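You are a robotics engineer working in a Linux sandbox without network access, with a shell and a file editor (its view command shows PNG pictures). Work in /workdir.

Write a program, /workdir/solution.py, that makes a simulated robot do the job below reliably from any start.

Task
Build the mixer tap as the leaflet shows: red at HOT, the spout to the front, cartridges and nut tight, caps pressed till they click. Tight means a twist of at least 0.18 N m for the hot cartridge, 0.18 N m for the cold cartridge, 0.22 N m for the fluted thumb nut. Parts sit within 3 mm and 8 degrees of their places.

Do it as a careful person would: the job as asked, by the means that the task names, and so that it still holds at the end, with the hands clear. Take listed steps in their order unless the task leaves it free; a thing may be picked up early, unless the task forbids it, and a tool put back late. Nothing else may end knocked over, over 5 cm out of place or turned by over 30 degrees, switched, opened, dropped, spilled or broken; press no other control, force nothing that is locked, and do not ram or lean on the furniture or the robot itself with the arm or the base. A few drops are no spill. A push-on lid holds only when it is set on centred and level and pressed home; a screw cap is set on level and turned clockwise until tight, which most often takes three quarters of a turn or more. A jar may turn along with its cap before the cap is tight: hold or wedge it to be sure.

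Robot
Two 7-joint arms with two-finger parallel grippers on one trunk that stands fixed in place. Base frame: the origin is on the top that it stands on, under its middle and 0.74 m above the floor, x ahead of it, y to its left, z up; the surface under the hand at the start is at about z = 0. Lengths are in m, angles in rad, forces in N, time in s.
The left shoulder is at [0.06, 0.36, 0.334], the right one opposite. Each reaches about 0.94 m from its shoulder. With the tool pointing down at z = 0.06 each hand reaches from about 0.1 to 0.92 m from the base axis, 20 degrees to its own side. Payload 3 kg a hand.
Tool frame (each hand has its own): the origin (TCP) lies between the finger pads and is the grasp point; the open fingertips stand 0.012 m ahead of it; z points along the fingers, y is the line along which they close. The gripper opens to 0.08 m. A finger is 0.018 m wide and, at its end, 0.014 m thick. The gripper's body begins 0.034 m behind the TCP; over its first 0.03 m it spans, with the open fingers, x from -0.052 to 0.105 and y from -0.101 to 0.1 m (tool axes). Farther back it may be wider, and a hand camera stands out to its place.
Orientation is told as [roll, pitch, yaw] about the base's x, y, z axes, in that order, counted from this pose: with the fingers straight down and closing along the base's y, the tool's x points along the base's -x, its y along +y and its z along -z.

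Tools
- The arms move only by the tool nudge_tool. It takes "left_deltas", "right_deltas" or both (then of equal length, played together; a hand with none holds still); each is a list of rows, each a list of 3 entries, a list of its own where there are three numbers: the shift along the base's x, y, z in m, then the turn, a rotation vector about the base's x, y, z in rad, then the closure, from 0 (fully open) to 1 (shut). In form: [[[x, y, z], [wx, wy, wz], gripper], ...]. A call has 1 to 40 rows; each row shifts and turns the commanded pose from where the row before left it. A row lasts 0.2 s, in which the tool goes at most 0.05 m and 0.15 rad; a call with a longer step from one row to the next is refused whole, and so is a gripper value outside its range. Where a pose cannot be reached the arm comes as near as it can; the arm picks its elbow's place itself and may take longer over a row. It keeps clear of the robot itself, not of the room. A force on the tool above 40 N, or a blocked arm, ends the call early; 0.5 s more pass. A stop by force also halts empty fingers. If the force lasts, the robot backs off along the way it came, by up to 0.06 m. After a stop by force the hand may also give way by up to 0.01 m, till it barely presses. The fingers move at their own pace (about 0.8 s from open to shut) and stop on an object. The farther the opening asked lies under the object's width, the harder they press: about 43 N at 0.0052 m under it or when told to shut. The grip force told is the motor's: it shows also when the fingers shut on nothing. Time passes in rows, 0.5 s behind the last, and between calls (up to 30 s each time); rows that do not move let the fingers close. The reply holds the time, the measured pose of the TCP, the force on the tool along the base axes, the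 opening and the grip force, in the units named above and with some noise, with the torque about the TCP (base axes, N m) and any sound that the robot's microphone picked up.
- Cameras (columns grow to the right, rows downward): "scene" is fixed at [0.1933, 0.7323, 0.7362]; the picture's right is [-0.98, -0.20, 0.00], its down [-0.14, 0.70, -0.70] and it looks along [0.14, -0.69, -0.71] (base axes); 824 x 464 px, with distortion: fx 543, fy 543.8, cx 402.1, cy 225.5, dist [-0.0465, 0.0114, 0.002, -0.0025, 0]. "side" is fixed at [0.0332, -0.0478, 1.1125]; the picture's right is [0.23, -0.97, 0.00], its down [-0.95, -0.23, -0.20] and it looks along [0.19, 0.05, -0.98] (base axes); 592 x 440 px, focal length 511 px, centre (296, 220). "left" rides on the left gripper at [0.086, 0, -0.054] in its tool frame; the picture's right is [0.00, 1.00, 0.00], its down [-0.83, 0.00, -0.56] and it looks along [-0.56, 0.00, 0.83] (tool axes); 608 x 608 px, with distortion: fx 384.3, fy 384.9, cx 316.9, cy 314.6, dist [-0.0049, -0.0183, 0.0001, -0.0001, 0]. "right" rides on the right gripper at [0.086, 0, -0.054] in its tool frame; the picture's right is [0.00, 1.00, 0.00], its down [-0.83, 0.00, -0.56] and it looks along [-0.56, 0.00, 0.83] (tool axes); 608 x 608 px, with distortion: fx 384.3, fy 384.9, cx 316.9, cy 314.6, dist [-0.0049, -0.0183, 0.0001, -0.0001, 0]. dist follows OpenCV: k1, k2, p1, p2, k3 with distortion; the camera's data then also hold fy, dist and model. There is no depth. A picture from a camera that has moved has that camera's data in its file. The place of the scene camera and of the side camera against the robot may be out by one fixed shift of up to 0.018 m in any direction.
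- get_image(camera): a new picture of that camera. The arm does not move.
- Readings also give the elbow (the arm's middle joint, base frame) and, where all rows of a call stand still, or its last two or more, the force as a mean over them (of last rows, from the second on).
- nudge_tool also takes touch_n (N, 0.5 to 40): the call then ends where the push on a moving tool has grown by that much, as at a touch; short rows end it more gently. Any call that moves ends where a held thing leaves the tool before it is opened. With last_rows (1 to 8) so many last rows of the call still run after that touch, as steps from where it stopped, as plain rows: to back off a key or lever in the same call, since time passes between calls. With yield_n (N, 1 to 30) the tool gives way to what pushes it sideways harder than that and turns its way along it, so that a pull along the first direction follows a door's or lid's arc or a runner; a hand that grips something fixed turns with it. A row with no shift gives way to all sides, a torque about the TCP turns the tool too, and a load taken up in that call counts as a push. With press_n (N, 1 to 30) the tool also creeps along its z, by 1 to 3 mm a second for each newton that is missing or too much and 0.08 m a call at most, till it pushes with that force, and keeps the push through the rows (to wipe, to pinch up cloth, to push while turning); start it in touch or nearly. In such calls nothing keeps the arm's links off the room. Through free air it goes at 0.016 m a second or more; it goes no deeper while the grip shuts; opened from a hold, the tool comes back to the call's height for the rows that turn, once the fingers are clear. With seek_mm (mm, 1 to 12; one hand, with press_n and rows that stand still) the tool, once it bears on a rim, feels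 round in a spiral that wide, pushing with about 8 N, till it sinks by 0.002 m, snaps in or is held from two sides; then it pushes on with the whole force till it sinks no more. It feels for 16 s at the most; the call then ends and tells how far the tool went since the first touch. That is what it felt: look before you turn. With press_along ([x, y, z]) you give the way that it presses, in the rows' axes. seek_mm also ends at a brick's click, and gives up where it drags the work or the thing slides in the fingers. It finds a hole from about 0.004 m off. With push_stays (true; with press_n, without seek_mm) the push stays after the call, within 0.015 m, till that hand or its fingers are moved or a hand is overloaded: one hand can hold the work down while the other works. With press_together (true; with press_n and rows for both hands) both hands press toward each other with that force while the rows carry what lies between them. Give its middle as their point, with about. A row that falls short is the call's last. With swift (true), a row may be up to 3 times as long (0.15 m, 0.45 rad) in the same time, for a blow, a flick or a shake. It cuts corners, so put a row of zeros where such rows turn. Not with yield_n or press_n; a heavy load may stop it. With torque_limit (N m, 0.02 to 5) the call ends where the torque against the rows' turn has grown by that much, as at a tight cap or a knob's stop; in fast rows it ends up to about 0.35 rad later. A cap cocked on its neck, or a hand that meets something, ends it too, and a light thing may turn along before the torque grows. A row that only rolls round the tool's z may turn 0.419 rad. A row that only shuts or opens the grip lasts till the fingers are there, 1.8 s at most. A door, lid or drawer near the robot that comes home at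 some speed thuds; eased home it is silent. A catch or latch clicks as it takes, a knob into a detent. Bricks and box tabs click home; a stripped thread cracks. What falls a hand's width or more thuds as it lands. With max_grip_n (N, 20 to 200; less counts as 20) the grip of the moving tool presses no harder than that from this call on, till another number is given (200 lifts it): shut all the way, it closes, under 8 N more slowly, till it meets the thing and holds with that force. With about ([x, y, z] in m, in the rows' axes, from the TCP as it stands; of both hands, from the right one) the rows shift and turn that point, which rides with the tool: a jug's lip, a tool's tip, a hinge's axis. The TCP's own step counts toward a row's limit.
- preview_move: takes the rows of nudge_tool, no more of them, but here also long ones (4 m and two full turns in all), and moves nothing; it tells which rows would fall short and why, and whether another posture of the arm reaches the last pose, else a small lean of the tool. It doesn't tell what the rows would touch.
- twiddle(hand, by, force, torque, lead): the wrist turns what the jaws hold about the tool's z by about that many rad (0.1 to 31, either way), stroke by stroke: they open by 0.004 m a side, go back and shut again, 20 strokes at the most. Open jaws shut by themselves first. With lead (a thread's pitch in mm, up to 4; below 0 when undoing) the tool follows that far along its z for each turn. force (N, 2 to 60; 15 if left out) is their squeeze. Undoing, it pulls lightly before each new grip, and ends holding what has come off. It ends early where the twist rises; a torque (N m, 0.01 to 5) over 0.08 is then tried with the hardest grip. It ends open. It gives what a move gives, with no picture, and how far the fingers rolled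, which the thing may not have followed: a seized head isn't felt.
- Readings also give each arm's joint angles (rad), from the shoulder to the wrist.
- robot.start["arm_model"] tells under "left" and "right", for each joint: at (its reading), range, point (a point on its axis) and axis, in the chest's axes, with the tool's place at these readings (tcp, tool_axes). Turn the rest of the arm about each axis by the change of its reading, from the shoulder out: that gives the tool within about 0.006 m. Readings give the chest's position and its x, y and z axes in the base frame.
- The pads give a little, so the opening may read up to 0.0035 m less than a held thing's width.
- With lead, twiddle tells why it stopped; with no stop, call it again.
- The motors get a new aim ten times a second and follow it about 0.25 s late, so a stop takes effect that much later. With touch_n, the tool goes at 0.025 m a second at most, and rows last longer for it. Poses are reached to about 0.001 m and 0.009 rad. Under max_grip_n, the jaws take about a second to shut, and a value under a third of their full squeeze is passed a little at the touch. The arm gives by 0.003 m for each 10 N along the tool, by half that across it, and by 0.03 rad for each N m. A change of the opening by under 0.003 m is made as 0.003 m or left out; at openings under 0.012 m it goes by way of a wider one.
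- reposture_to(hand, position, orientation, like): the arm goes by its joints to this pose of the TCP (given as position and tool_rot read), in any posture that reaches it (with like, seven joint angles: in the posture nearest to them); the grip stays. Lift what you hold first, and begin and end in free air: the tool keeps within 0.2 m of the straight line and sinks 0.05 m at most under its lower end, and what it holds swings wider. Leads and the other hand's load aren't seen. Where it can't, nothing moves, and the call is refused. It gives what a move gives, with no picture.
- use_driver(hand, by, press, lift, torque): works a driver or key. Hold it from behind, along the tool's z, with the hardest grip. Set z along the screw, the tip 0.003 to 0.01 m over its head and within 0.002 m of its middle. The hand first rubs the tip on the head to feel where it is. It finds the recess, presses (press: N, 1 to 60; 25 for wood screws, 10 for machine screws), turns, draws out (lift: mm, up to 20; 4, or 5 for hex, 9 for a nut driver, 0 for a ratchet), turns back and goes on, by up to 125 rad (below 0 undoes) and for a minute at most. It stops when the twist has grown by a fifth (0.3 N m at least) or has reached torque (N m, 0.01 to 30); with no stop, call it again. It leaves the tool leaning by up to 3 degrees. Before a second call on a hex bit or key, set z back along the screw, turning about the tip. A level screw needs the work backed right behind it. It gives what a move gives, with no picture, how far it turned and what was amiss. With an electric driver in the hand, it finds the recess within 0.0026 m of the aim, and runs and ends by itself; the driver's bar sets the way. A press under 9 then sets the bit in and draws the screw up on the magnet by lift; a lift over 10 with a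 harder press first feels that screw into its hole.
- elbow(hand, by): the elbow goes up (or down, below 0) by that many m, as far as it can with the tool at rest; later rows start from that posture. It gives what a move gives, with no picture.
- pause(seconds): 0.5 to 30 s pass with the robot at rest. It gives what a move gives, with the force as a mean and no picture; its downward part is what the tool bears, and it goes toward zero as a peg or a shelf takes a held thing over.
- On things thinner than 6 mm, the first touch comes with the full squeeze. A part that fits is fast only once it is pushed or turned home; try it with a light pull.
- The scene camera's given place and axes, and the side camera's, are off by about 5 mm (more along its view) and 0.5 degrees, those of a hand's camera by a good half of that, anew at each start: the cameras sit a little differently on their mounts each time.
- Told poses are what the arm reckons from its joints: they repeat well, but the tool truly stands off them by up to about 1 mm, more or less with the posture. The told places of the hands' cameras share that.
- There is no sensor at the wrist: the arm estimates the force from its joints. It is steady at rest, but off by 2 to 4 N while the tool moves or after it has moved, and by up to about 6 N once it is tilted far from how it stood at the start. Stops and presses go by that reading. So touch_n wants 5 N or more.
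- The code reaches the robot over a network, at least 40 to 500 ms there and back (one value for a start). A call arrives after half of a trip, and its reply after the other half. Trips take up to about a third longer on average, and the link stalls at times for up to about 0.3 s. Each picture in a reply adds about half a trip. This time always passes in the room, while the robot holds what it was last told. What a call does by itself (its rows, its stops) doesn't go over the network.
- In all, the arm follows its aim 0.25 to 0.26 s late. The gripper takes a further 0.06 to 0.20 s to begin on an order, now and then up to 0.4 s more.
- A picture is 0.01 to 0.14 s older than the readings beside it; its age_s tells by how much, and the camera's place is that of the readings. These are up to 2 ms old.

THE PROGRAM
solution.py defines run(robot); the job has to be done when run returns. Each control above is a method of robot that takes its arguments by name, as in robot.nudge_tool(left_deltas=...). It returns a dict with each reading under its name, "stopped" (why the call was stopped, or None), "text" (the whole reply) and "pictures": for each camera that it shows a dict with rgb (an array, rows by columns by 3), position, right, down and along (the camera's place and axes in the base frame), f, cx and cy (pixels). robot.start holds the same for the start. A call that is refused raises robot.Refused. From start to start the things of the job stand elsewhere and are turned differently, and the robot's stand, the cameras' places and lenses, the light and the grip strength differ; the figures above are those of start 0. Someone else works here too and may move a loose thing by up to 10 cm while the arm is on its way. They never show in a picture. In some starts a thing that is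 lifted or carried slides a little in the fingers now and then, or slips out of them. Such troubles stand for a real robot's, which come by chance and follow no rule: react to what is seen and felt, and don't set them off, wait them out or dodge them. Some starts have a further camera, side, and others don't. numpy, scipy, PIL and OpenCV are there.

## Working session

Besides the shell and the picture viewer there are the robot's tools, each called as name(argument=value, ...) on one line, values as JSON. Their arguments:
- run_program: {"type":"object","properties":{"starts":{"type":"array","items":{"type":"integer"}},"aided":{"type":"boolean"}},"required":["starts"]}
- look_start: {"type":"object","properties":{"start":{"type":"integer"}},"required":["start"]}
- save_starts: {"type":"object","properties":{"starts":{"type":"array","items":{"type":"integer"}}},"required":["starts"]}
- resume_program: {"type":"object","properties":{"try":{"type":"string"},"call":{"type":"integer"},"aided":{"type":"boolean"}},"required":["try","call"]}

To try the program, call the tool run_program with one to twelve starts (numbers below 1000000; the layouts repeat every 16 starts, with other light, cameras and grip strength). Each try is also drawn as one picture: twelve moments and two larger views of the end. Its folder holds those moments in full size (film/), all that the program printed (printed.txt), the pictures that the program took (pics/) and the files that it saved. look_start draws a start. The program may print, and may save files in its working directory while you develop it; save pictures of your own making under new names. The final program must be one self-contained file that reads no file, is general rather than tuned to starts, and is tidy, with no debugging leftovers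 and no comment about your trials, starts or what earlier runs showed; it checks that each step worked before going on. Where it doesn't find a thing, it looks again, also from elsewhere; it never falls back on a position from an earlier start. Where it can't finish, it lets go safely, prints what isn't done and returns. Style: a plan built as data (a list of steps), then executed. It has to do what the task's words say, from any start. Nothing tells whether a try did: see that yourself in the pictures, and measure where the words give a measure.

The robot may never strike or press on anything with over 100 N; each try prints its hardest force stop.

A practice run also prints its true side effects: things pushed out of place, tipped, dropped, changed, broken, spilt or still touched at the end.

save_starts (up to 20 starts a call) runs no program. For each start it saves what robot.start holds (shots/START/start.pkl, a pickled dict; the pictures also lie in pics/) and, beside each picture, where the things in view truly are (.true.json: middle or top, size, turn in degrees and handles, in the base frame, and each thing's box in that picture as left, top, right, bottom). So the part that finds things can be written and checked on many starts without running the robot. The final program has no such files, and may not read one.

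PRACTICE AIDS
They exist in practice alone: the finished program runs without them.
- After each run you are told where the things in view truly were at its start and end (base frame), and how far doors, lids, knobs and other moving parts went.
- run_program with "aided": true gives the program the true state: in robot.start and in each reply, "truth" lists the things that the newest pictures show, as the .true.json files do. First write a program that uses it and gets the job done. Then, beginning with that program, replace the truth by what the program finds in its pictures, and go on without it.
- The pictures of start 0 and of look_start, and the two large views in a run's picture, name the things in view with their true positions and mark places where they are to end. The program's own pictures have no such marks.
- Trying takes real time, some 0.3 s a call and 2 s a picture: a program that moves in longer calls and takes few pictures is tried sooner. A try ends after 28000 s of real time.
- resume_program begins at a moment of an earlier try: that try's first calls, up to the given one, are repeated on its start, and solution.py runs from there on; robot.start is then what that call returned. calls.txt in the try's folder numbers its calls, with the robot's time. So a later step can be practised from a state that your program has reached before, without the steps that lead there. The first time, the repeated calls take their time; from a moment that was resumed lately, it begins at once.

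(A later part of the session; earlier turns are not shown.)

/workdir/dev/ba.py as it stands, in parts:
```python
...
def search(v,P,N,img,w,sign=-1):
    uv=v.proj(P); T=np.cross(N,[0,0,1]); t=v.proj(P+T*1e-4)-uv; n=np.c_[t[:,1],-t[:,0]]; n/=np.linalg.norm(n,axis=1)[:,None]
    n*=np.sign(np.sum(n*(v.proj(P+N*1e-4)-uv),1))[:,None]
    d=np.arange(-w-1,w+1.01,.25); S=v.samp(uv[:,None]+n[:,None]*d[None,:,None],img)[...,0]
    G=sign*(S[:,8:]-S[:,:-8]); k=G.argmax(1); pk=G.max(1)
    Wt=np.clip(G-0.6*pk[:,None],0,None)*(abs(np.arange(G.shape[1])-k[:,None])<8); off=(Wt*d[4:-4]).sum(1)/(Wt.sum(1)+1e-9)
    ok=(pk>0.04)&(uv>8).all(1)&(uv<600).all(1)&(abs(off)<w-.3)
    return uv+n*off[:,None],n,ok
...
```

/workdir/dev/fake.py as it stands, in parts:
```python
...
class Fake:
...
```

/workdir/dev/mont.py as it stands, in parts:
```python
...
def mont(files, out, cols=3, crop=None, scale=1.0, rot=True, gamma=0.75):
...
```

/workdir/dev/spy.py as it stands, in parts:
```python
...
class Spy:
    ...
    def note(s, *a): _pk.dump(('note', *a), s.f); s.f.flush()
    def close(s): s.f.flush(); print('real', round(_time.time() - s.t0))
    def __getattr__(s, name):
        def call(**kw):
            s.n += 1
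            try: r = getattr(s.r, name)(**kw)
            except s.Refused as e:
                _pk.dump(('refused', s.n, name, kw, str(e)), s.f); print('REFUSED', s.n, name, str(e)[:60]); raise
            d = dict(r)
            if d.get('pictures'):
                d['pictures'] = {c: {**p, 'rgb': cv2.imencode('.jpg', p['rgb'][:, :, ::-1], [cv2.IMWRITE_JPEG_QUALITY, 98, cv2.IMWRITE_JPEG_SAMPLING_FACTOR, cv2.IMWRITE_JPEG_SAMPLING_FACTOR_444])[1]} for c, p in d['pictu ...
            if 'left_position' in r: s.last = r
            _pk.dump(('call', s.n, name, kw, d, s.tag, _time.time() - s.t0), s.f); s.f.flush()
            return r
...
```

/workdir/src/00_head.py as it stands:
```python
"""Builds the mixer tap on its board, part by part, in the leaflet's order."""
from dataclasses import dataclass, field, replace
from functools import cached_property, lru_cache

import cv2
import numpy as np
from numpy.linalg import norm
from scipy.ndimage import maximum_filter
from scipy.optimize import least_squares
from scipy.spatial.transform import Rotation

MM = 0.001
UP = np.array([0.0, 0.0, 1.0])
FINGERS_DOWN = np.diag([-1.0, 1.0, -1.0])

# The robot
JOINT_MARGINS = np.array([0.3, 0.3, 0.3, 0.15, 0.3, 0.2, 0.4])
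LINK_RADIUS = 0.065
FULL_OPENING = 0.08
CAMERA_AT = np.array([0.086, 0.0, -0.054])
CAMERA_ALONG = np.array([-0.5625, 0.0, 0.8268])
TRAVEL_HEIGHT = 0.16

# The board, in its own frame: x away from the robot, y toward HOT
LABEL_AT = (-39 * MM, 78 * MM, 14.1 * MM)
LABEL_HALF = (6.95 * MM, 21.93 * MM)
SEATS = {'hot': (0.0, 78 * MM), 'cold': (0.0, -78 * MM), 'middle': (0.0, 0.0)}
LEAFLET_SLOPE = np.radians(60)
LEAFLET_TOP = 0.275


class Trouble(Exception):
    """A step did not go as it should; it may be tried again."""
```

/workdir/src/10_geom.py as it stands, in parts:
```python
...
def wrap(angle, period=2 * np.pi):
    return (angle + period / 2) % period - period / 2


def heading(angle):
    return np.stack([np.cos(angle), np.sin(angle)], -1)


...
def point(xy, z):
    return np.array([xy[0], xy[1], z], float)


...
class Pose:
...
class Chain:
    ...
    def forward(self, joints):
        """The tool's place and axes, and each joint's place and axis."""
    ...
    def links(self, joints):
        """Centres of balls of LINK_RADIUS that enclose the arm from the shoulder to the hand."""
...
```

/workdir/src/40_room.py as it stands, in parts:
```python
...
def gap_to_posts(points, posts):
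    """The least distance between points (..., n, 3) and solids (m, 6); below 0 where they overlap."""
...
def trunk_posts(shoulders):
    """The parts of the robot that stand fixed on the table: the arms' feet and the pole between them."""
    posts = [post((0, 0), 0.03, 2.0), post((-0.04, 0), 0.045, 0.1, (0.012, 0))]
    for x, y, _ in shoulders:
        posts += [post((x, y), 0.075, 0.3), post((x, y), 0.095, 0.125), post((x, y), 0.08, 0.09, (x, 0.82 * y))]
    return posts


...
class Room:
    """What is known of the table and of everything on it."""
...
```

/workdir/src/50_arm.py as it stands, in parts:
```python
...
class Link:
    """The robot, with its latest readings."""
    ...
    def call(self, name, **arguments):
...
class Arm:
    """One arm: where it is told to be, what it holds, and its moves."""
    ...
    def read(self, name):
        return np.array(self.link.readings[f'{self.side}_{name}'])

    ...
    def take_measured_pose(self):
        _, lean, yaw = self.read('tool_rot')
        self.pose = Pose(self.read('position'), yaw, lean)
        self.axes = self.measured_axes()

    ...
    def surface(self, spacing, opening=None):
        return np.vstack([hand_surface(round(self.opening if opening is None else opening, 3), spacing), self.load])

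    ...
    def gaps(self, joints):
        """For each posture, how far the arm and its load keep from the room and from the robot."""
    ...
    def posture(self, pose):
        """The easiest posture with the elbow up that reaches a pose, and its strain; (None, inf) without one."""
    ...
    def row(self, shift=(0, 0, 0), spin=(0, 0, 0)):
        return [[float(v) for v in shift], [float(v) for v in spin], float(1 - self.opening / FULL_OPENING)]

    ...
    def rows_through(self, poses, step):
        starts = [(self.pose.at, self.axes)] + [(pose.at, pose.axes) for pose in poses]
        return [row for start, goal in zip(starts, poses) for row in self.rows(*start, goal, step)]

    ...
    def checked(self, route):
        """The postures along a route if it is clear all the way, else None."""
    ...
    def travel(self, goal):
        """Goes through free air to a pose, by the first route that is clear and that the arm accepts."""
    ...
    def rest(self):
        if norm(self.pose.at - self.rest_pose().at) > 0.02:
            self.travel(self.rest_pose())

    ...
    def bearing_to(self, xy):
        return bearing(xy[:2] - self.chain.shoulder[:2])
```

run_program(starts=[1,2,5,6], aided=true)

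```text
start 1: the program ran to its end; ended at 79 s after 46 calls; force stops 0; side effects: none; picture: runs/024_start1/film.png
truly, at the start (base frame, m): wide flange middle [0.416, 0.026, 0.005], turned -61.0 degrees; seal ring middle [0.185, 0.449, 0.027], turned -78.0 degrees; bell shroud middle [0.293, 0.319, 0.022], turned 133.0 degrees; spindle bush middle [0.386, 0.534, 0.006], turned -176.0 degrees; cross handle middle [0.475, 0.321, 0.007], turned -102.0 degrees; slip ring middle [0.206, 0.343, 0.027], turned -78.0 degrees; wide flange middle [0.207, 0.019, 0.005], turned 70.0 degrees; seal ring middle [0.124, -0.1, 0.027], turned -109.0 degrees; bell shroud middle [0.442, -0.232, 0.022], turned -176.0 degrees; spindle bush middle [0.495, -0.135, 0.006], turned 115.0 degrees; cross handle middle [0.294, -0.14, 0.007], turned -155.0 degrees; slip ring middle [0.089, -0.203, 0.027], turned -109.0 degrees; swivel spout middle [0.148, 0.17, 0.023], turned -173.0 degrees; hot cartridge middle [0.196, 0.396, 0.034], turned -78.0 degrees; index cap middle [0.283, 0.41, 0.006], turned -97.0 degrees; cold cartridge middle [0.106, -0.152, 0.034], turned -109.0 degrees
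truly, at the end (base frame, m): wide flange middle [0.416, 0.026, 0.005], turned -61.0 degrees; seal ring middle [0.185, 0.449, 0.027], turned -78.0 degrees; bell shroud middle [0.293, 0.319, 0.022], turned 133.0 degrees; spindle bush middle [0.386, 0.534, 0.006], turned -176.0 degrees; cross handle middle [0.475, 0.321, 0.007], turned -102.0 degrees; slip ring middle [0.206, 0.343, 0.027], turned -78.0 degrees; wide flange middle [0.207, 0.019, 0.005], turned 70.0 degrees; seal ring middle [0.124, -0.1, 0.027], turned -109.0 degrees; bell shroud middle [0.442, -0.232, 0.022], turned -176.0 degrees; spindle bush middle [0.495, -0.135, 0.006], turned 115.0 degrees; cross handle middle [0.294, -0.14, 0.007], turned -155.0 degrees; slip ring middle [0.089, -0.203, 0.027], turned -109.0 degrees; swivel spout middle [0.148, 0.17, 0.023], turned -173.0 degrees; hot cartridge middle [0.196, 0.396, 0.034], turned -78.0 degrees; index cap middle [0.283, 0.41, 0.006], turned -97.0 degrees; cold cartridge middle [0.106, -0.152, 0.034], turned -109.0 degrees
board Board(xy=array([0.3165 , 0.06435]), yaw=0.0)
left [ 3.  -0.4  3.9 -3.3  3.5  0.6] [319.3  69.7] -4.4
right [ 0.9 -0.2  4.3 -6.1 -2.1  1.6] [319.   69.6] -5.0
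left over [] t 76.6
real 71

start 2: the program ran to its end; ended at 82 s after 46 calls; force stops 0; side effects: none; picture: runs/024_start2/film.png
truly, at the start (base frame, m): wide flange middle [0.484, 0.1, 0.005], turned 91.0 degrees; seal ring middle [0.148, 0.223, 0.027], turned -76.0 degrees; bell shroud middle [0.382, 0.192, 0.022], turned -78.0 degrees; spindle bush middle [0.433, 0.367, 0.006], turned -112.0 degrees; cross handle middle [0.321, 0.318, 0.007], turned 42.0 degrees; slip ring middle [0.174, 0.118, 0.027], turned -76.0 degrees; wide flange middle [0.039, -0.156, 0.005], turned -95.0 degrees; seal ring middle [0.359, -0.318, 0.027], turned -100.0 degrees; bell shroud middle [0.514, 0.021, 0.022], turned 45.0 degrees; spindle bush middle [0.26, -0.383, 0.006], turned -67.0 degrees; cross handle middle [0.421, -0.235, 0.007], turned -103.0 degrees; slip ring middle [0.341, -0.424, 0.027], turned -100.0 degrees; swivel spout middle [0.266, -0.036, 0.023], turned 8.0 degrees; hot cartridge middle [0.161, 0.171, 0.034], turned -76.0 degrees; index cap middle [0.309, 0.175, 0.006], turned -96.0 degrees; cold cartridge middle [0.35, -0.371, 0.034], turned -100.0 degrees
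truly, at the end (base frame, m): wide flange middle [0.484, 0.1, 0.005], turned 91.0 degrees; seal ring middle [0.148, 0.223, 0.027], turned -76.0 degrees; bell shroud middle [0.382, 0.192, 0.022], turned -78.0 degrees; spindle bush middle [0.433, 0.367, 0.006], turned -112.0 degrees; cross handle middle [0.321, 0.318, 0.007], turned 42.0 degrees; slip ring middle [0.174, 0.118, 0.027], turned -76.0 degrees; wide flange middle [0.039, -0.156, 0.005], turned -95.0 degrees; seal ring middle [0.359, -0.318, 0.027], turned -100.0 degrees; bell shroud middle [0.514, 0.021, 0.022], turned 45.0 degrees; spindle bush middle [0.26, -0.383, 0.006], turned -67.0 degrees; cross handle middle [0.421, -0.235, 0.007], turned -103.0 degrees; slip ring middle [0.341, -0.424, 0.027], turned -100.0 degrees; swivel spout middle [0.266, -0.036, 0.023], turned 8.0 degrees; hot cartridge middle [0.161, 0.171, 0.034], turned -76.0 degrees; index cap middle [0.309, 0.175, 0.006], turned -96.0 degrees; cold cartridge middle [0.35, -0.371, 0.034], turned -100.0 degrees
board Board(xy=array([ 0.37273057, -0.03621903]), yaw=0.03156845648777806)
left [-2.  -2.4 -4.9  2.6 10.6  1.9] [369.2 -29.8] -1.7
right [ 1.4  3.3 -3.4 -0.6  1.3  1.7] [369.4 -29.9] -0.7
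left over [] t 79.1
real 70

start 5: the program ran to its end; ended at 91 s after 45 calls; force stops 0; side effects: none; picture: runs/024_start5/film.png
truly, at the start (base frame, m): wide flange middle [0.171, 0.204, 0.005], turned 156.0 degrees; seal ring middle [0.177, 0.513, 0.027], turned -80.0 degrees; bell shroud middle [0.61, 0.438, 0.022], turned -27.0 degrees; spindle bush middle [0.184, 0.317, 0.006], turned 105.0 degrees; cross handle middle [0.186, 0.625, 0.007], turned 39.0 degrees; slip ring middle [0.197, 0.407, 0.027], turned -80.0 degrees; wide flange middle [0.517, 0.111, 0.005], turned 136.0 degrees; seal ring middle [0.241, -0.081, 0.027], turned -93.0 degrees; bell shroud middle [0.368, -0.206, 0.022], turned 93.0 degrees; spindle bush middle [0.351, -0.11, 0.006], turned -149.0 degrees; cross handle middle [0.11, -0.024, 0.007], turned -108.0 degrees; slip ring middle [0.235, -0.189, 0.027], turned -93.0 degrees; swivel spout middle [0.261, 0.273, 0.023], turned -161.0 degrees; hot cartridge middle [0.187, 0.46, 0.034], turned -80.0 degrees; index cap middle [0.464, 0.431, 0.006], turned 58.0 degrees; cold cartridge middle [0.238, -0.135, 0.034], turned -93.0 degrees
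truly, at the end (base frame, m): wide flange middle [0.171, 0.204, 0.005], turned 156.0 degrees; seal ring middle [0.177, 0.513, 0.027], turned -80.0 degrees; bell shroud middle [0.61, 0.438, 0.022], turned -27.0 degrees; spindle bush middle [0.184, 0.317, 0.006], turned 105.0 degrees; cross handle middle [0.186, 0.625, 0.007], turned 39.0 degrees; slip ring middle [0.197, 0.407, 0.027], turned -80.0 degrees; wide flange middle [0.517, 0.111, 0.005], turned 136.0 degrees; seal ring middle [0.241, -0.081, 0.027], turned -93.0 degrees; bell shroud middle [0.368, -0.206, 0.022], turned 93.0 degrees; spindle bush middle [0.351, -0.11, 0.006], turned -149.0 degrees; cross handle middle [0.11, -0.024, 0.007], turned -108.0 degrees; slip ring middle [0.235, -0.189, 0.027], turned -93.0 degrees; swivel spout middle [0.261, 0.273, 0.023], turned -161.0 degrees; hot cartridge middle [0.187, 0.46, 0.034], turned -80.0 degrees; index cap middle [0.464, 0.431, 0.006], turned 58.0 degrees; cold cartridge middle [0.238, -0.135, 0.034], turned -93.0 degrees
board Board(xy=array([0.36974779, 0.16526487]), yaw=0.010637896575541594)
left [-0.1  0.5  2.8 -0.2  4.5 -0.4] [368.7 169.9] 0.2
right [ 0.5  0.4  0.   4.7  4.8 -5.3] [368.7 170.3] 7.3
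left over [] t 86.6
real 75

start 6: the program ran to its end; ended at 79 s after 48 calls; force stops 0; side effects: none; picture: runs/024_start6/film.png
truly, at the start (base frame, m): wide flange middle [0.089, -0.06, 0.005], turned 22.0 degrees; seal ring middle [0.262, 0.041, 0.027], turned -58.0 degrees; bell shroud middle [0.35, 0.212, 0.022], turned 37.0 degrees; spindle bush middle [0.396, 0.033, 0.006], turned 159.0 degrees; cross handle middle [0.154, 0.128, 0.007], turned -114.0 degrees; slip ring middle [0.319, -0.051, 0.027], turned -58.0 degrees; wide flange middle [0.509, -0.31, 0.005], turned 3.0 degrees; seal ring middle [0.145, -0.471, 0.027], turned -60.0 degrees; bell shroud middle [0.538, -0.496, 0.022], turned -91.0 degrees; spindle bush middle [0.295, -0.251, 0.006], turned 46.0 degrees; cross handle middle [0.494, -0.103, 0.007], turned -5.0 degrees; slip ring middle [0.199, -0.565, 0.027], turned -60.0 degrees; swivel spout middle [0.212, -0.244, 0.023], turned -23.0 degrees; hot cartridge middle [0.29, -0.005, 0.034], turned -58.0 degrees; index cap middle [0.275, 0.11, 0.006], turned 27.0 degrees; cold cartridge middle [0.172, -0.518, 0.034], turned -60.0 degrees
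truly, at the end (base frame, m): wide flange middle [0.089, -0.06, 0.005], turned 22.0 degrees; seal ring middle [0.262, 0.041, 0.027], turned -58.0 degrees; bell shroud middle [0.35, 0.212, 0.022], turned 37.0 degrees; spindle bush middle [0.396, 0.033, 0.006], turned 159.0 degrees; cross handle middle [0.154, 0.128, 0.007], turned -114.0 degrees; slip ring middle [0.319, -0.051, 0.027], turned -58.0 degrees; wide flange middle [0.509, -0.31, 0.005], turned 3.0 degrees; seal ring middle [0.145, -0.471, 0.027], turned -60.0 degrees; bell shroud middle [0.538, -0.496, 0.022], turned -91.0 degrees; spindle bush middle [0.295, -0.251, 0.006], turned 46.0 degrees; cross handle middle [0.494, -0.103, 0.007], turned -5.0 degrees; slip ring middle [0.199, -0.565, 0.027], turned -60.0 degrees; swivel spout middle [0.212, -0.244, 0.023], turned -23.0 degrees; hot cartridge middle [0.29, -0.005, 0.034], turned -58.0 degrees; index cap middle [0.275, 0.11, 0.006], turned 27.0 degrees; cold cartridge middle [0.172, -0.518, 0.034], turned -60.0 degrees
board Board(xy=array([ 0.37199098, -0.23616148]), yaw=0.02150206198623117)
right [ 2.2 -1.1 -3.9 -2.1  3.   0.6] [ 369.2 -229.5] 5.2
REFUSED 33 reposture_to it found no way there; nothing moved
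REFUSED 35 reposture_to it found no way there; nothing moved
REFUSED 37 reposture_to it found no way there; nothing moved
the left arm finds no clear way
left [ 1.7 -1.7  1.7 -1.6  2.9 -0.1] [ 369.2 -229.8] -3.0
left over [] t 76.3
real 70
```

```bash
cd /workdir && cat > dev/log.py <<'E'
import pickle,glob,numpy as np,cv2,os
np.set_printoptions(precision=3,suppress=True,linewidth=170)
def load(run):
    out=[]
    with open(glob.glob(f'/workdir/runs/{run}*/log.pkl')[0] if '/' not in run else run+'/log.pkl','rb') as f:
        while True:
            try: out.append(pickle.load(f))
            except Exception: break
    return out
def pic(e):
    p=dict(list(e[4]['pictures'].values())[0]); p['rgb']=np.ascontiguousarray(cv2.imdecode(p['rgb'],1)[:,:,::-1]); return p
def shots(L,tag=None):
    "(entry, side, picture, state) for each picture"
    last=L[0][1]; out=[]
    for e in L:
        if e[0]!='call': continue
        if 'left_position' in e[4]: last=e[4]
        if e[2]=='get_image' and (tag is None or e[5].startswith(tag)): out.append((e,e[3]['camera'],pic(e),last))
    return out
def code(*parts):
    G={}
    for f in sorted(glob.glob('/workdir/src/*.py')): exec(compile(open(f).read(),f,'exec'),G)
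    return G
E
python - <<'E'
import sys; sys.path.insert(0,'/workdir/dev')
from log import *; from mont import mont
L=load('024_start6')
for e in L:
    if e[0]=='refused' or (e[0]=='call' and e[2]=='reposture_to' and 28<e[1]<40): print(e[0],e[1],e[3]['hand'],np.array(e[3]['position']),np.array(e[3]['orientation']),np.array(e[3]['like']), e[0]=='call' and np.array(e[4][e[3]['hand']+'_joint angles']))
S=shots(L,'tile'); print(S[0][0][4].keys(), len(S[0][0][4]['truth']))
mont([s[2]['rgb'][:,:,::-1] for s in S],'/workdir/tmp/m.png',cols=4,scale=0.8)
print([ (e[1],round(e[6],1)) for e in L if e[0]=='call'][:14])
E
```

```text
call 29 left [ 0.336 -0.243  0.245] [ 0.     0.45  -1.142] [ 1.164  0.791 -0.037  1.064  0.022  1.737 -0.011] [ 1.141  0.787 -0.003  1.07   0.005  1.735 -0.003]
call 31 left [ 0.373 -0.209  0.159] [ 0.     0.    -2.542] [ 1.095  0.511 -0.031  1.818  0.021  0.813 -1.487] [ 1.056  0.511  0.012  1.819 -0.012  0.813 -1.463]
refused 33 left [ 0.332 -0.256  0.165] [ 0.     0.45  -1.642] [ 1.251  0.85  -0.063  1.174 -0.14   1.529 -0.407] False
call 34 left [ 0.353 -0.232  0.192] [ 0.     0.225 -2.092] [ 1.173  0.562 -0.02   1.614 -0.19   1.108 -0.839] [ 1.159  0.562  0.     1.613 -0.204  1.112 -0.831]
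refused 35 left [ 0.332 -0.256  0.165] [ 0.     0.45  -1.642] [ 1.251  0.85  -0.063  1.174 -0.14   1.529 -0.407] False
call 36 left [ 0.342 -0.244  0.279] [ 0.     0.338 -1.867] [ 1.186  0.594  0.014  1.321 -0.215  1.497 -0.623] [ 1.211  0.592 -0.023  1.326 -0.194  1.491 -0.634]
refused 37 left [ 0.332 -0.256  0.165] [ 0.     0.45  -1.642] [ 1.251  0.85  -0.063  1.174 -0.14   1.529 -0.407] False
call 38 left [ 0.294 -0.208  0.159] [ 0.     0.    -0.642] [ 1.203  0.417 -0.024  1.972  0.014  0.752  0.529] [ 1.192  0.415 -0.012  1.976  0.009  0.75   0.536]
dict_keys(['stopped', 'text', 'taken', 'truth', 'pictures']) 16
[(1, 1.6), (2, 2.7), (3, 4.0), (4, 5.1), (5, 5.9), (6, 7.3), (7, 8.2), (8, 9.2), (9, 10.5), (10, 11.9), (11, 12.9), (12, 13.9), (13, 15.3), (14, 17.1)]
```

View /workdir/tmp/m.png

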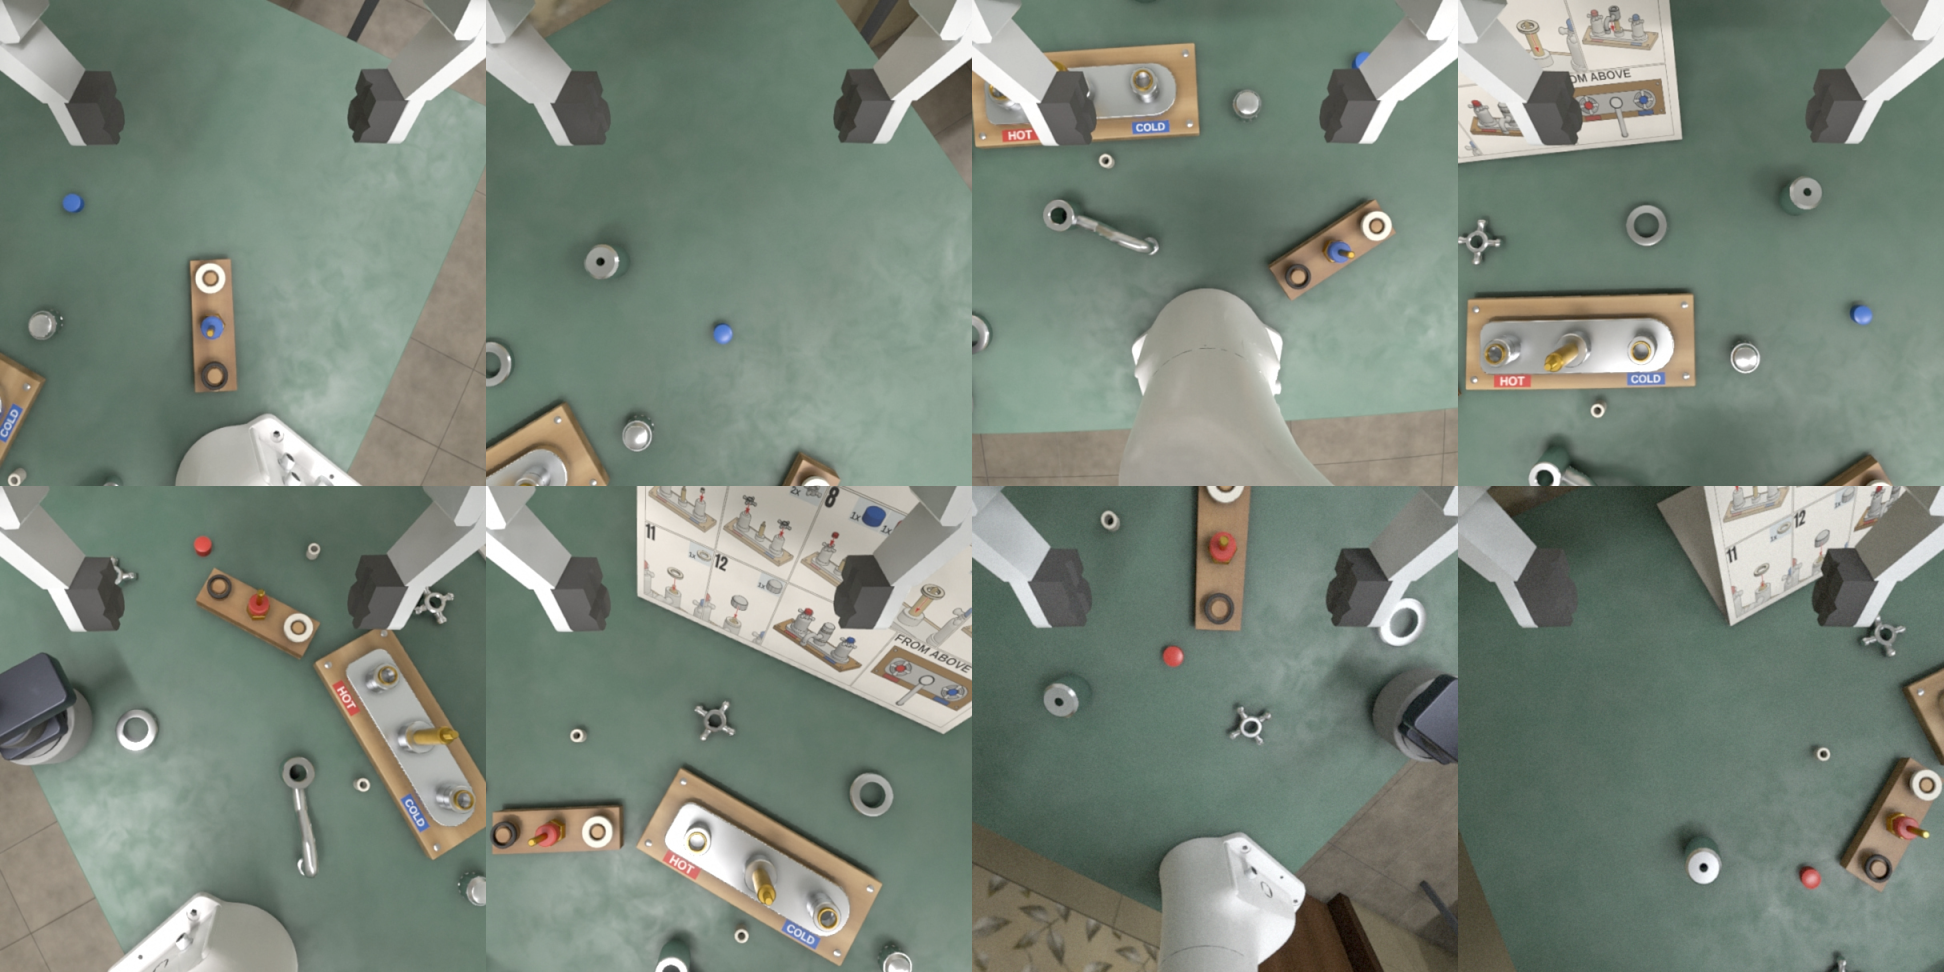

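```bash
cd /workdir && cat > dev/probe_job.py <<'E'
def run(robot):
    robot = Spy(robot); link = Link(robot)
    room = Room(sides=(-0.75, 0.75))
    L, R = arms = [Arm(link, room, s) for s in ('left', 'right')]
    L.other, R.other = R, L
    rng = np.random.default_rng(int(L.pose.at[0] * 1e4))
    room.leaflet_foot = 0.5
    for arm in arms:
        arm.other.rest(); sg = np.sign(arm.chain.shoulder[1]); n = 0
        while n < 60:
            xy = np.array([rng.uniform(0.03, 0.33), sg * rng.uniform(-0.33, 0.55)])
            if xy[0] > 0.25 and rng.random() < 0.5: continue
            yaw = arm.bearing_to(xy) + rng.normal() * 1.0; lean = rng.choice([0, 0, 0.2, 0.35, 0.5, 0.65, 0.8, 0.95])
            pose = Pose(point(xy, 0.16), yaw, lean); q, st = arm.posture(pose)
            if q is None: continue
            g = arm.gaps(q)
            if g[0] < 0.02 or g[1] < -0.005: continue
            post_ = arm.checked([pose])
            if not post_:
                hub = Pose(point(arm.chain.shoulder[:2] + 0.42 * heading(arm.bearing_to(xy) * 0.6), 0.25), arm.bearing_to(xy) * 0.6)
                try: arm.travel(hub)
                except Trouble as e: continue
                if not arm.checked([pose]): continue
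            n += 1; q0 = arm.read('joint angles')
            try: link.call('reposture_to', hand=arm.side, position=pose.at.tolist(), like=q.tolist(), orientation=[0.0, float(lean), float(wrap(yaw))]); ok = True
            except Trouble: ok = False
            if ok:
                arm.pose, arm.axes = pose, pose.axes
                if link.readings['stopped']: arm.take_measured_pose(); print('STOP', link.readings['stopped'])
                t = link.call('preview_move', **{arm.side + '_deltas': [arm.row((0, 0, -0.005))] * 29})['text']
            else:
                t = link.call('preview_move', **{arm.side + '_deltas': arm.rows_through([pose], 0.04)[:40]})['text']
            robot.note('probe', arm.side, pose.at, yaw, lean, q, q0, ok, t, arm.read('joint angles'), arm.other.read('joint angles'))
    robot.close()
E
sed -i "s/; print('REFUSED', s.n, name, str(e)\[:60\]); raise/; raise/" dev/spy.py
cat src/00_head.py src/10_geom.py src/20_view.py src/40_room.py src/50_arm.py dev/spy.py dev/probe_job.py > solution.py
```

```text
(no output)
```

run_program(starts=[5,12])

```text
start 5: the program ran to its end; ended at 411 s after 253 calls; force stops 0; side effects: none; picture: runs/025_start5/film.png
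truly, at the start (base frame, m): wide flange middle [0.171, 0.204, 0.005], turned 156.0 degrees; seal ring middle [0.177, 0.513, 0.027], turned -80.0 degrees; bell shroud middle [0.61, 0.438, 0.022], turned -27.0 degrees; spindle bush middle [0.184, 0.317, 0.006], turned 105.0 degrees; cross handle middle [0.186, 0.625, 0.007], turned 39.0 degrees; slip ring middle [0.197, 0.407, 0.027], turned -80.0 degrees; wide flange middle [0.517, 0.111, 0.005], turned 136.0 degrees; seal ring middle [0.241, -0.081, 0.027], turned -93.0 degrees; bell shroud middle [0.368, -0.206, 0.022], turned 93.0 degrees; spindle bush middle [0.351, -0.11, 0.006], turned -149.0 degrees; cross handle middle [0.11, -0.024, 0.007], turned -108.0 degrees; slip ring middle [0.235, -0.189, 0.027], turned -93.0 degrees; swivel spout middle [0.261, 0.273, 0.023], turned -161.0 degrees; hot cartridge middle [0.187, 0.46, 0.034], turned -80.0 degrees; index cap middle [0.464, 0.431, 0.006], turned 58.0 degrees; cold cartridge middle [0.238, -0.135, 0.034], turned -93.0 degrees
truly, at the end (base frame, m): wide flange middle [0.171, 0.204, 0.005], turned 156.0 degrees; seal ring middle [0.177, 0.513, 0.027], turned -80.0 degrees; bell shroud middle [0.61, 0.438, 0.022], turned -27.0 degrees; spindle bush middle [0.184, 0.317, 0.006], turned 105.0 degrees; cross handle middle [0.186, 0.625, 0.007], turned 39.0 degrees; slip ring middle [0.197, 0.407, 0.027], turned -80.0 degrees; wide flange middle [0.517, 0.111, 0.005], turned 136.0 degrees; seal ring middle [0.241, -0.081, 0.027], turned -93.0 degrees; bell shroud middle [0.368, -0.206, 0.022], turned 93.0 degrees; spindle bush middle [0.351, -0.11, 0.006], turned -149.0 degrees; cross handle middle [0.11, -0.024, 0.007], turned -108.0 degrees; slip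 ring middle [0.235, -0.189, 0.027], turned -93.0 degrees; swivel spout middle [0.261, 0.273, 0.023], turned -161.0 degrees; hot cartridge middle [0.187, 0.46, 0.034], turned -80.0 degrees; index cap middle [0.464, 0.431, 0.006], turned 58.0 degrees; cold cartridge middle [0.238, -0.135, 0.034], turned -93.0 degrees
real 231

start 12: the program ran to its end; ended at 394 s after 258 calls; force stops 0; side effects: none; picture: runs/025_start12/film.png
truly, at the start (base frame, m): wide flange middle [0.182, 0.711, 0.005], turned 38.0 degrees; seal ring middle [0.196, 0.594, 0.027], turned -104.0 degrees; bell shroud middle [0.479, 0.618, 0.022], turned 31.0 degrees; spindle bush middle [0.479, 0.426, 0.006], turned -64.0 degrees; cross handle middle [0.377, 0.495, 0.007], turned -106.0 degrees; slip ring middle [0.17, 0.489, 0.027], turned -104.0 degrees; wide flange middle [0.4, 0.025, 0.005], turned -94.0 degrees; seal ring middle [0.174, 0.12, 0.027], turned -75.0 degrees; bell shroud middle [0.303, 0.012, 0.022], turned 165.0 degrees; spindle bush middle [0.417, 0.105, 0.006], turned -148.0 degrees; cross handle middle [0.224, -0.087, 0.007], turned 179.0 degrees; slip ring middle [0.202, 0.016, 0.027], turned -75.0 degrees; swivel spout middle [0.239, 0.348, 0.023], turned 179.0 degrees; hot cartridge middle [0.183, 0.541, 0.034], turned -104.0 degrees; index cap middle [0.308, 0.553, 0.006], turned -78.0 degrees; cold cartridge middle [0.188, 0.068, 0.034], turned -75.0 degrees
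truly, at the end (base frame, m): wide flange middle [0.182, 0.711, 0.005], turned 38.0 degrees; seal ring middle [0.196, 0.594, 0.027], turned -104.0 degrees; bell shroud middle [0.479, 0.618, 0.022], turned 31.0 degrees; spindle bush middle [0.479, 0.426, 0.006], turned -64.0 degrees; cross handle middle [0.377, 0.495, 0.007], turned -106.0 degrees; slip ring middle [0.17, 0.489, 0.027], turned -104.0 degrees; wide flange middle [0.4, 0.025, 0.005], turned -94.0 degrees; seal ring middle [0.174, 0.12, 0.027], turned -75.0 degrees; bell shroud middle [0.303, 0.012, 0.022], turned 165.0 degrees; spindle bush middle [0.417, 0.105, 0.006], turned -148.0 degrees; cross handle middle [0.224, -0.087, 0.007], turned 179.0 degrees; slip ring middle [0.202, 0.016, 0.027], turned -75.0 degrees; swivel spout middle [0.239, 0.348, 0.023], turned 179.0 degrees; hot cartridge middle [0.183, 0.541, 0.034], turned -104.0 degrees; index cap middle [0.308, 0.553, 0.006], turned -78.0 degrees; cold cartridge middle [0.188, 0.068, 0.034], turned -75.0 degrees
real 227
```

```bash
cd /workdir && python - <<'E'
import sys; sys.path.insert(0,'/workdir/dev')
from log import *
for r in ('025_start5','025_start12'):
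    P=[e[2:] for e in load(r) if e[0]=='note']
    print(len(P),sum(not p[6] for p in P))
    for p in P:
        if not p[6]: print(p[0],p[1],round(p[2],2),p[3],p[4].round(2),p[7][:200].replace('\n',' '))
    print([p[7] for p in P if p[6] and 'short' in p[7]][:3])
E
```

```text
120 22
left [ 0.188 -0.286  0.16 ] 1.53 0.65 [ 0.91  0.52  0.41  2.19 -0.28 -0.14 -3.25] left hand would fall short: row 12 (row 12: the arm would meet the other arm; short by 0.019 m and 0.07 rad; no clear posture reaches the last pose from here; it does with the tool turned by [-0.175, 
left [0.196 0.182 0.16 ] -1.22 0.2 [ 1.95 -1.45 -1.34  3.01 -1.21  1.65  0.6 ] every row is in reach
left [0.142 0.109 0.16 ] -1.9 0.0 [ 2.22 -1.39 -1.36  3.02 -1.34  1.41  0.2 ] every row is in reach
left [0.283 0.242 0.16 ] -2.35 0.95 [ 2.23 -1.01 -1.33  3.   -1.5   1.97 -0.26] every row is in reach
left [0.165 0.139 0.16 ] -1.71 0.2 [ 2.24 -1.35 -1.32  2.96 -1.22  1.59  0.35] every row is in reach
left [0.224 0.291 0.16 ] -0.45 0.0 [ 1.32 -0.36 -0.72  2.9   2.69 -0.56 -2.57] left hand would fall short: row 3, 4, 5 (row 3: joint 4 at its end (1 is at the shoulder); short by 0.019 m and 0.07 rad; another posture of the arm reaches the last pose)
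left [ 0.244 -0.079  0.16 ] -1.49 0.8 [ 1.3   0.49 -0.06  1.84 -0.15  1.59 -0.19] every row is in reach
left [0.241 0.134 0.16 ] -1.79 0.0 [ 1.98 -1.42 -1.41  2.94 -1.38  1.46 -0.01] every row is in reach
left [ 0.327 -0.307  0.16 ] -2.0 0.2 [ 1.25  0.81 -0.04  1.28 -0.12  1.2  -0.73] left hand would fall short: row 7, 8, 9, 10, 11, 12, 13 (row 7: the arm would meet the other arm; short by 0.009 m and 0.07 rad; another posture of the arm reaches the last pose)
right [ 0.175 -0.33   0.16 ] -0.2 0.95 [ 0.03 -0.3  -0.04  2.98  0.15  1.4   0.1 ] right hand would fall short: row 12 (row 12: the arm would meet the robot's body; short by 0.005 m and 0.017 rad; no clear posture reaches the last pose from here; it does with the tool turned by [-0.
right [ 0.115 -0.192  0.16 ] 0.33 0.0 [ 2.16 -0.36 -0.71  2.9   2.69 -0.56 -1.6 ] right hand would fall short: row 6, 7 (row 6: joint 4 at its end (1 is at the shoulder); short by 0.019 m and 0.07 rad; another posture of the arm reaches the last pose)
right [ 0.16  -0.101  0.16 ] 2.27 0.0 [ 2.24 -1.44 -1.4   2.97 -1.38  1.47 -0.19] every row is in reach
right [ 0.124 -0.151  0.16 ] 2.45 0.35 [ 2.47 -1.35 -1.25  3.03 -1.26  1.74 -0.08] every row is in reach
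right [ 0.231 -0.463  0.16 ] 0.03 0.35 [ 0.61 -1.47 -1.33  3.   -1.16  1.82  0.46] right hand would fall short: row 10, 11, 12, 13 (row 10: the arm would meet the robot's body; short by 0.038 m and 0.07 rad; another posture of the arm reaches the last pose)
right [ 0.192 -0.497  0.16 ] -2.61 0.5 [ 0.18 -0.78 -1.32  2.87  2.66 -0.57 -1.16] right hand would fall short: row 10, 11, 12, 13, 14, 15, 16, 17, 18, 19, 20 (row 10: the arm would meet the robot's body; short by 0.022 m and 0.122 rad; no clear posture reaches the last pose from he
right [0.181 0.167 0.16 ] 0.88 0.5 [1.25 0.46 0.03 1.85 0.18 1.3  0.31] every row is in reach
right [0.301 0.295 0.16 ] 1.81 0.2 [ 1.24  0.75  0.    1.37 -0.12  1.19 -0.52] every row is in reach
right [ 0.118 -0.251  0.16 ] 1.77 0.95 [ 1.52 -0.32 -0.06  3.   -0.27  1.39 -0.12] right hand would fall short: row 14 (row 14: the arm would meet the robot's body; short by 0.009 m and 0.14 rad; no clear posture reaches the last pose from here; it does with the tool turned by [-0.0
right [ 0.242 -0.407  0.16 ] 0.05 0.35 [ 0.79 -1.44 -1.32  3.02 -1.1   1.75  0.64] right hand would fall short: row 14, 15 (row 14: the arm would meet the robot's body; short by 0.029 m and 0.052 rad; no clear posture reaches the last pose from here; it does with the tool turned by 
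right [0.248 0.235 0.16 ] 1.8 0.0 [ 1.3   0.44 -0.04  1.93  0.02  0.77 -0.55] every row is in reach
right [ 0.073 -0.118  0.16 ] 2.38 0.2 [ 2.63 -1.38 -1.31  2.99 -1.27  1.62  0.1 ] every row is in reach
right [ 0.132 -0.523  0.16 ] -1.88 0.0 [-0.22 -0.37 -0.73  2.9   2.68 -0.57 -1.78] right hand would fall short: row 2, 3, 4, 5, 6, 7, 8, 9, 10, 11, 12, 13 (row 2: joint 4 at its end (1 is at the shoulder); short by 0.006 m and 0.017 rad; another posture of the arm reaches the last p
['left hand would fall short: row 27, 28, 29 (row 27: joint 3 at its end (1 is at the shoulder); short by 0.003 m and 0.0 rad; another posture of the arm reaches the last pose)', "left hand would fall short: row 10, 11, 12, 13, 14, 15, 16, 17, 18, 19, 20, 21, 22, 23, 24, 25, 26, 27, 28, 29 (row 10: the arm would meet the robot's body; short by 0.005 m and 0.0 rad; no clear posture reaches the last pose from here; it does with the tool turned by [0.262, 0.035, 0.0] rad about the base axes)", "left hand would fall short: row 10, 11, 12, 13, 14, 15, 16, 17, 18, 19, 20, 21, 22, 23, 24, 25, 26, 27, 28, 29 (row 10: the arm would meet the robot's body; short by 0.005 m and 0.0 rad; no clear posture reaches the last pose from here; it does with the tool turned by [-0.105, 0.244, 0.0] rad about the base axes)"]
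120 20
left [0.123 0.185 0.16 ] -1.46 0.0 [ 2.2  -0.35 -0.78  2.88  2.68 -0.57 -2.75] left hand would fall short: row 6, 7, 8, 9, 10, 11, 12, 13, 14, 15, 16, 17, 18, 19, 20, 21, 22, 23 (row 6: joint 2, 4 at its end (1 is at the shoulder); short by 0.005 m and 0.035 rad; another posture
left [0.05  0.538 0.16 ] 0.77 0.5 [-0.32 -1.49 -1.33  3.   -1.15  1.99  0.35] left hand would fall short: row 5, 6, 7, 8, 9, 10, 11, 12, 13, 14, 15 (row 5: joint 2, 4 at its end (1 is at the shoulder); short by 0.017 m and 0.052 rad; another posture of the arm reaches the last 
left [ 0.262 -0.234  0.16 ] -2.58 0.2 [ 1.29  0.47 -0.    1.86 -0.25  0.87 -1.13] every row is in reach
left [ 0.234 -0.248  0.16 ] -1.92 0.0 [ 1.29  0.46  0.    1.89 -0.    0.79 -0.62] every row is in reach
left [0.282 0.54  0.16 ] 0.98 0.0 [ 0.39 -1.42 -1.4   2.95 -1.38  1.46  1.18] every row is in reach
left [0.252 0.472 0.16 ] -0.3 0.35 [ 0.71 -1.4  -1.32  2.96 -1.21  1.79  0.24] left hand would fall short: row 3, 4, 5, 6, 7, 8, 9, 10, 11, 12, 13, 14, 15, 16, 17, 18, 19, 20, 21 (row 3: joint 5, 6 at its end (1 is at the shoulder); short by 0.004 m and 0.07 rad; another posture
left [ 0.106 -0.12   0.16 ] -0.92 0.65 [ 1.37  0.39 -0.    1.99  0.27  1.37  0.31] left hand would fall short: row 8 (row 8: the arm would meet the other arm; short by 0.009 m and 0.017 rad; no clear posture reaches the last pose from here; it does with the tool turned by [-0.122, 0
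left [ 0.248 -0.183  0.16 ] -1.5 0.5 [ 1.3   0.57 -0.03  1.67 -0.1   1.39 -0.19] every row is in reach
left [0.217 0.464 0.16 ] 0.78 0.0 [ 0.41 -0.35 -0.79  2.87  2.67 -0.57 -2.32] left hand would fall short: row 9, 10, 11, 12, 13, 14, 15, 16, 17, 18, 19, 20, 21, 22 (row 9: joint 2, 4 at its end (1 is at the shoulder); short by 0.018 m and 0.122 rad; another posture of the arm r
left [0.081 0.239 0.16 ] -0.87 0.95 [ 1.08 -0.3   0.02  2.98  0.19  1.4   0.1 ] left hand would fall short: row 3, 4, 5, 6, 7, 8, 9, 10, 11, 12, 13 (row 3: the arm would meet the robot's body; short by 0.004 m and 0.035 rad; no clear posture reaches the last pose from here; it do
left [0.201 0.523 0.16 ] 1.72 0.0 [ 0.29 -0.29 -0.97  2.78  2.69 -0.57 -1.7 ] left hand would fall short: row 15, 16, 17, 18, 19, 20, 21, 22 (row 15: the arm would meet the robot's body; short by 0.013 m and 0.105 rad; another posture of the arm reaches the last pose)
left [0.13  0.276 0.16 ] -1.06 0.95 [ 0.93 -0.31  0.06  2.99 -0.05  1.41 -0.05] left hand would fall short: row 5 (row 5: the arm would meet the robot's body; short by 0.004 m and 0.0 rad; no clear posture reaches the last pose from here; it does with the tool turned by [0.105, 0
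left [0.299 0.1   0.16 ] -3.04 0.95 [-0.   -0.43  1.14  2.91 -1.42  0.51 -0.55] left hand would fall short: row 2, 3, 4, 5, 6, 7, 8, 9, 10, 11, 12, 13, 14 (row 2: the arm would meet the robot's body; short by 0.003 m and 0.052 rad; no clear posture reaches the last pose from here
right [0.074 0.109 0.16 ] 0.56 0.8 [1.27 0.36 0.07 2.08 0.52 1.36 0.49] every row is in reach
right [ 0.135 -0.185  0.16 ] -0.13 0.8 [-0.55 -1.46  1.43  2.92  1.22  2.27 -0.26] every row is in reach
right [0.234 0.257 0.16 ] 1.44 0.0 [ 1.31  0.48 -0.02  1.86  0.01  0.8  -0.16] every row is in reach
right [ 0.082 -0.219  0.16 ] 0.78 0.65 [ 0.09 -1.42  1.38  2.99  1.01  2.01 -0.59] every row is in reach
right [ 0.087 -0.19   0.16 ] 1.43 0.5 [ 2.47 -1.44 -1.39  2.96 -0.99  1.8   0.89] right hand would fall short: row 4, 10, 11, 12, 13, 14, 15, 16, 17, 18, 19 (row 4: the arm would meet the robot's body; short by 0.004 m and 0.07 rad; another posture of the arm reaches the last pose)
right [0.292 0.196 0.16 ] 3.15 0.65 [ 1.37  0.38 -0.09  2.09 -0.98  0.73 -1.09] right hand would fall short: row 13, 14, 15, 16 (row 13: the arm would meet the other arm; short by 0.007 m and 0.052 rad; no clear posture reaches the last pose from here; it does with the tool turne
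right [ 0.12  -0.083  0.16 ] 1.31 0.0 [ 2.42 -1.42 -1.4   2.95 -1.37  1.45  0.92] every row is in reach
['left hand would fall short: row 25, 26, 27, 28, 29 (row 25: joint 3 at its end (1 is at the shoulder); short by 0.004 m and 0.0 rad; another posture of the arm reaches the last pose)', "left hand would fall short: row 19, 20, 21, 22, 23, 24, 25, 26, 27, 28, 29 (row 19: the arm would meet the robot's body; short by 0.004 m and 0.0 rad; another posture of the arm reaches the last pose)", 'left hand would fall short: row 13, 14, 15, 16, 17, 18, 19, 20, 21, 22, 23, 24, 25, 26, 27, 28, 29 (row 13: joint 1 at its end (1 is at the shoulder); short by 0.004 m and 0.0 rad; another posture of the arm reaches the last pose)']
```

```bash
cd /workdir && cat > tmp/t2.py <<'E'
import sys,re; sys.path.insert(0,'/workdir/dev'); sys.argv=sys.argv[:1]
from log import *; from fake import Fake
G=code(); globals().update(G)
link=Link(Fake(5)); room=Room(sides=(-.75,.75)); L,R=[Arm(link,room,s) for s in ('left','right')]; L.other,R.other=R,L
A=dict(left=L,right=R)
def comp(a,q,oq):
    tcp,ax,_,_=a.chain.forward(q); hand=a.surface(.01)@ax.T+tcp; links=a.chain.links(q); tr=trunk_posts([a.chain.shoulder,a.other.chain.shoulder])
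    ol=a.other.chain.links(oq)
    return np.array([gap_to_posts(hand,tr[:1]),gap_to_posts(hand,tr[1:2]),gap_to_posts(hand,tr[2:5]),gap_to_posts(hand,tr[5:]),gap_to_posts(links[6:],tr[:1])-.065,
      norm(hand[:,None]-links[:5],axis=-1).min()-.065,norm(links[-6:,None]-links[:5],axis=-1).min()-.13,norm(hand[:,None]-ol,axis=-1).min()-.065,norm(links[:,None]-ol,axis=-1).min()-.13])*1000
np.set_printoptions(precision=0)
print('pole mount own other linkpole handshoulder linkshoulder handother linkother')
P=[e[2:] for r in ('025_start5','025_start12') for e in load(r) if e[0]=='note']
rows=[]
for p in P:
    if abs(p[4][2])>.5: continue
    c=comp(A[p[0]],p[4],p[9]); rows.append((p[6],c,p))
print('refused'); 
for ok,c,p in rows:
    if not ok: print(c,np.round(p[4][0],2))
print('accepted mins',np.sort([c for ok,c,p in rows if ok],0)[:4], sum(r[0] for r in rows))
print('dev from like',np.sort([abs(p[8]-p[4]).max()*100 for p in P if p[6]])[-12:])
print('descents short')
free=[]
for ok,c,p in rows:
    if not ok: continue
    m=re.search(r'\(row (\d+): ([^;]*);',p[7]); n=int(m.group(1)) if m else 30
    if m and 'joint' in m.group(2): print('J',m.group(2),n,(p[1]*1000),round(p[2],2),p[3], round(norm(p[1][:2]-A[p[0]].chain.shoulder[:2]),3)); continue
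    pose=Pose(p[1]-[0,0,.005*(n-1)],p[2],p[3]); q,_=A[p[0]].posture(pose)
    if q is None: print('no posture',n,pose); continue
    c=comp(A[p[0]],q,p[9])
    if m: print(c,m.group(2)[-12:],pose.at*1000,round(p[2],2),p[3])
    else: free.append(c)
print('free mins',np.sort(free,0)[:5],len(free))
E
python tmp/t2.py
```

```text
pole mount own other linkpole handshoulder linkshoulder handother linkother
refused
[179. 207. 410.  12.  50. 429. 220.  15.  41.] 0.91
[144. 154. 313. 122.  53. 345. 260. 103.  33.] 1.3
[316. 311. 507.  88.  28. 478. 299.  84.  23.] 1.25
[285. 279.   6. 482. 217.  40.  75. 506. 468.] 0.03
[139. 185. 355.  41.  62. 390. 259.  33.  25.] 1.25
[296. 294. 484.  62.  31. 460. 295.  65.  11.] 1.24
[ 81. 132.   9. 332.  -1.  38.  70. 346. 232.] 1.52
[210. 215. 396.  70.  63. 442. 256.  45.  37.] 1.3
[211. 213. 400.  87.  57. 436. 256.  44.  21.] 1.29
[208. 213. 408.  62.  59. 449. 260.  26.  23.] 1.29
[ 68. 113. 307.  37.  37. 352. 242.  34.  -1.] 1.37
[207. 211. 387.  58.  41. 399. 277.  60.   7.] 1.3
[ 89. 109.   9. 331.  80.  41.  77. 350. 281.] 1.08
[137. 149.   3. 366. 108.  37.  77. 379. 301.] 0.93
[ 49.  77. 276.  47.  53. 349. 225.  56.  36.] 1.27
[220. 219. 405.  24.  53. 443. 263.  23.  15.] 1.31
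[185. 212. 360.  78.  50. 421. 213.  52.  -2.] 1.37
accepted mins [[ 1. 52. -1.  7. -5. 34. 42. 25. 13.]
 [ 2. 54. 18. 31. -5. 52. 45. 27. 24.]
 [ 5. 56. 29. 35. -4. 54. 58. 31. 26.]
 [ 9. 57. 30. 39. -2. 57. 63. 33. 29.]] 162
dev from like [11. 11. 13. 14. 14. 14. 18. 19. 23. 23. 34. 53.]
descents short
[  2. -21.  27. 217.   7. 171. 128. 302. 211.] robot's body [  50. -142.   60.] 0.83 0.95
[328. 318.  -1. 534. 431.   8.  18. 563. 504.] robot's body [ 162. -384.  150.] -0.3 0.95
no posture 30 Pose(at=array([0., 0., 0.]), yaw=0.6576967882102338, lean=np.float64(0.95))
[  5. -21.  63. 198.  11. 230. 129. 263. 180.] robot's body [128.  73.  20.] -1.46 0.35
[187. 171. 372.   7.  52. 408. 272.  40.  45.] robot's body [ 148. -210.  145.] -0.38 0.95
no posture 30 Pose(at=array([0., 0., 0.]), yaw=-0.08440252113394009, lean=np.float64(0.95))
free mins [[  1. -25. -11. -38. -43. 157.  37. 120.  29.]
 [  9. -16.  -2. -12. -14. 164.  43. 121.  37.]
 [ 10. -16.   5.   0.   0. 165.  69. 121.  41.]
 [ 10.  -8.   9.   2.   2. 174.  73. 124.  42.]
 [ 19.  -2.  12.   2.   3. 175.  73. 125.  43.]] 156
```

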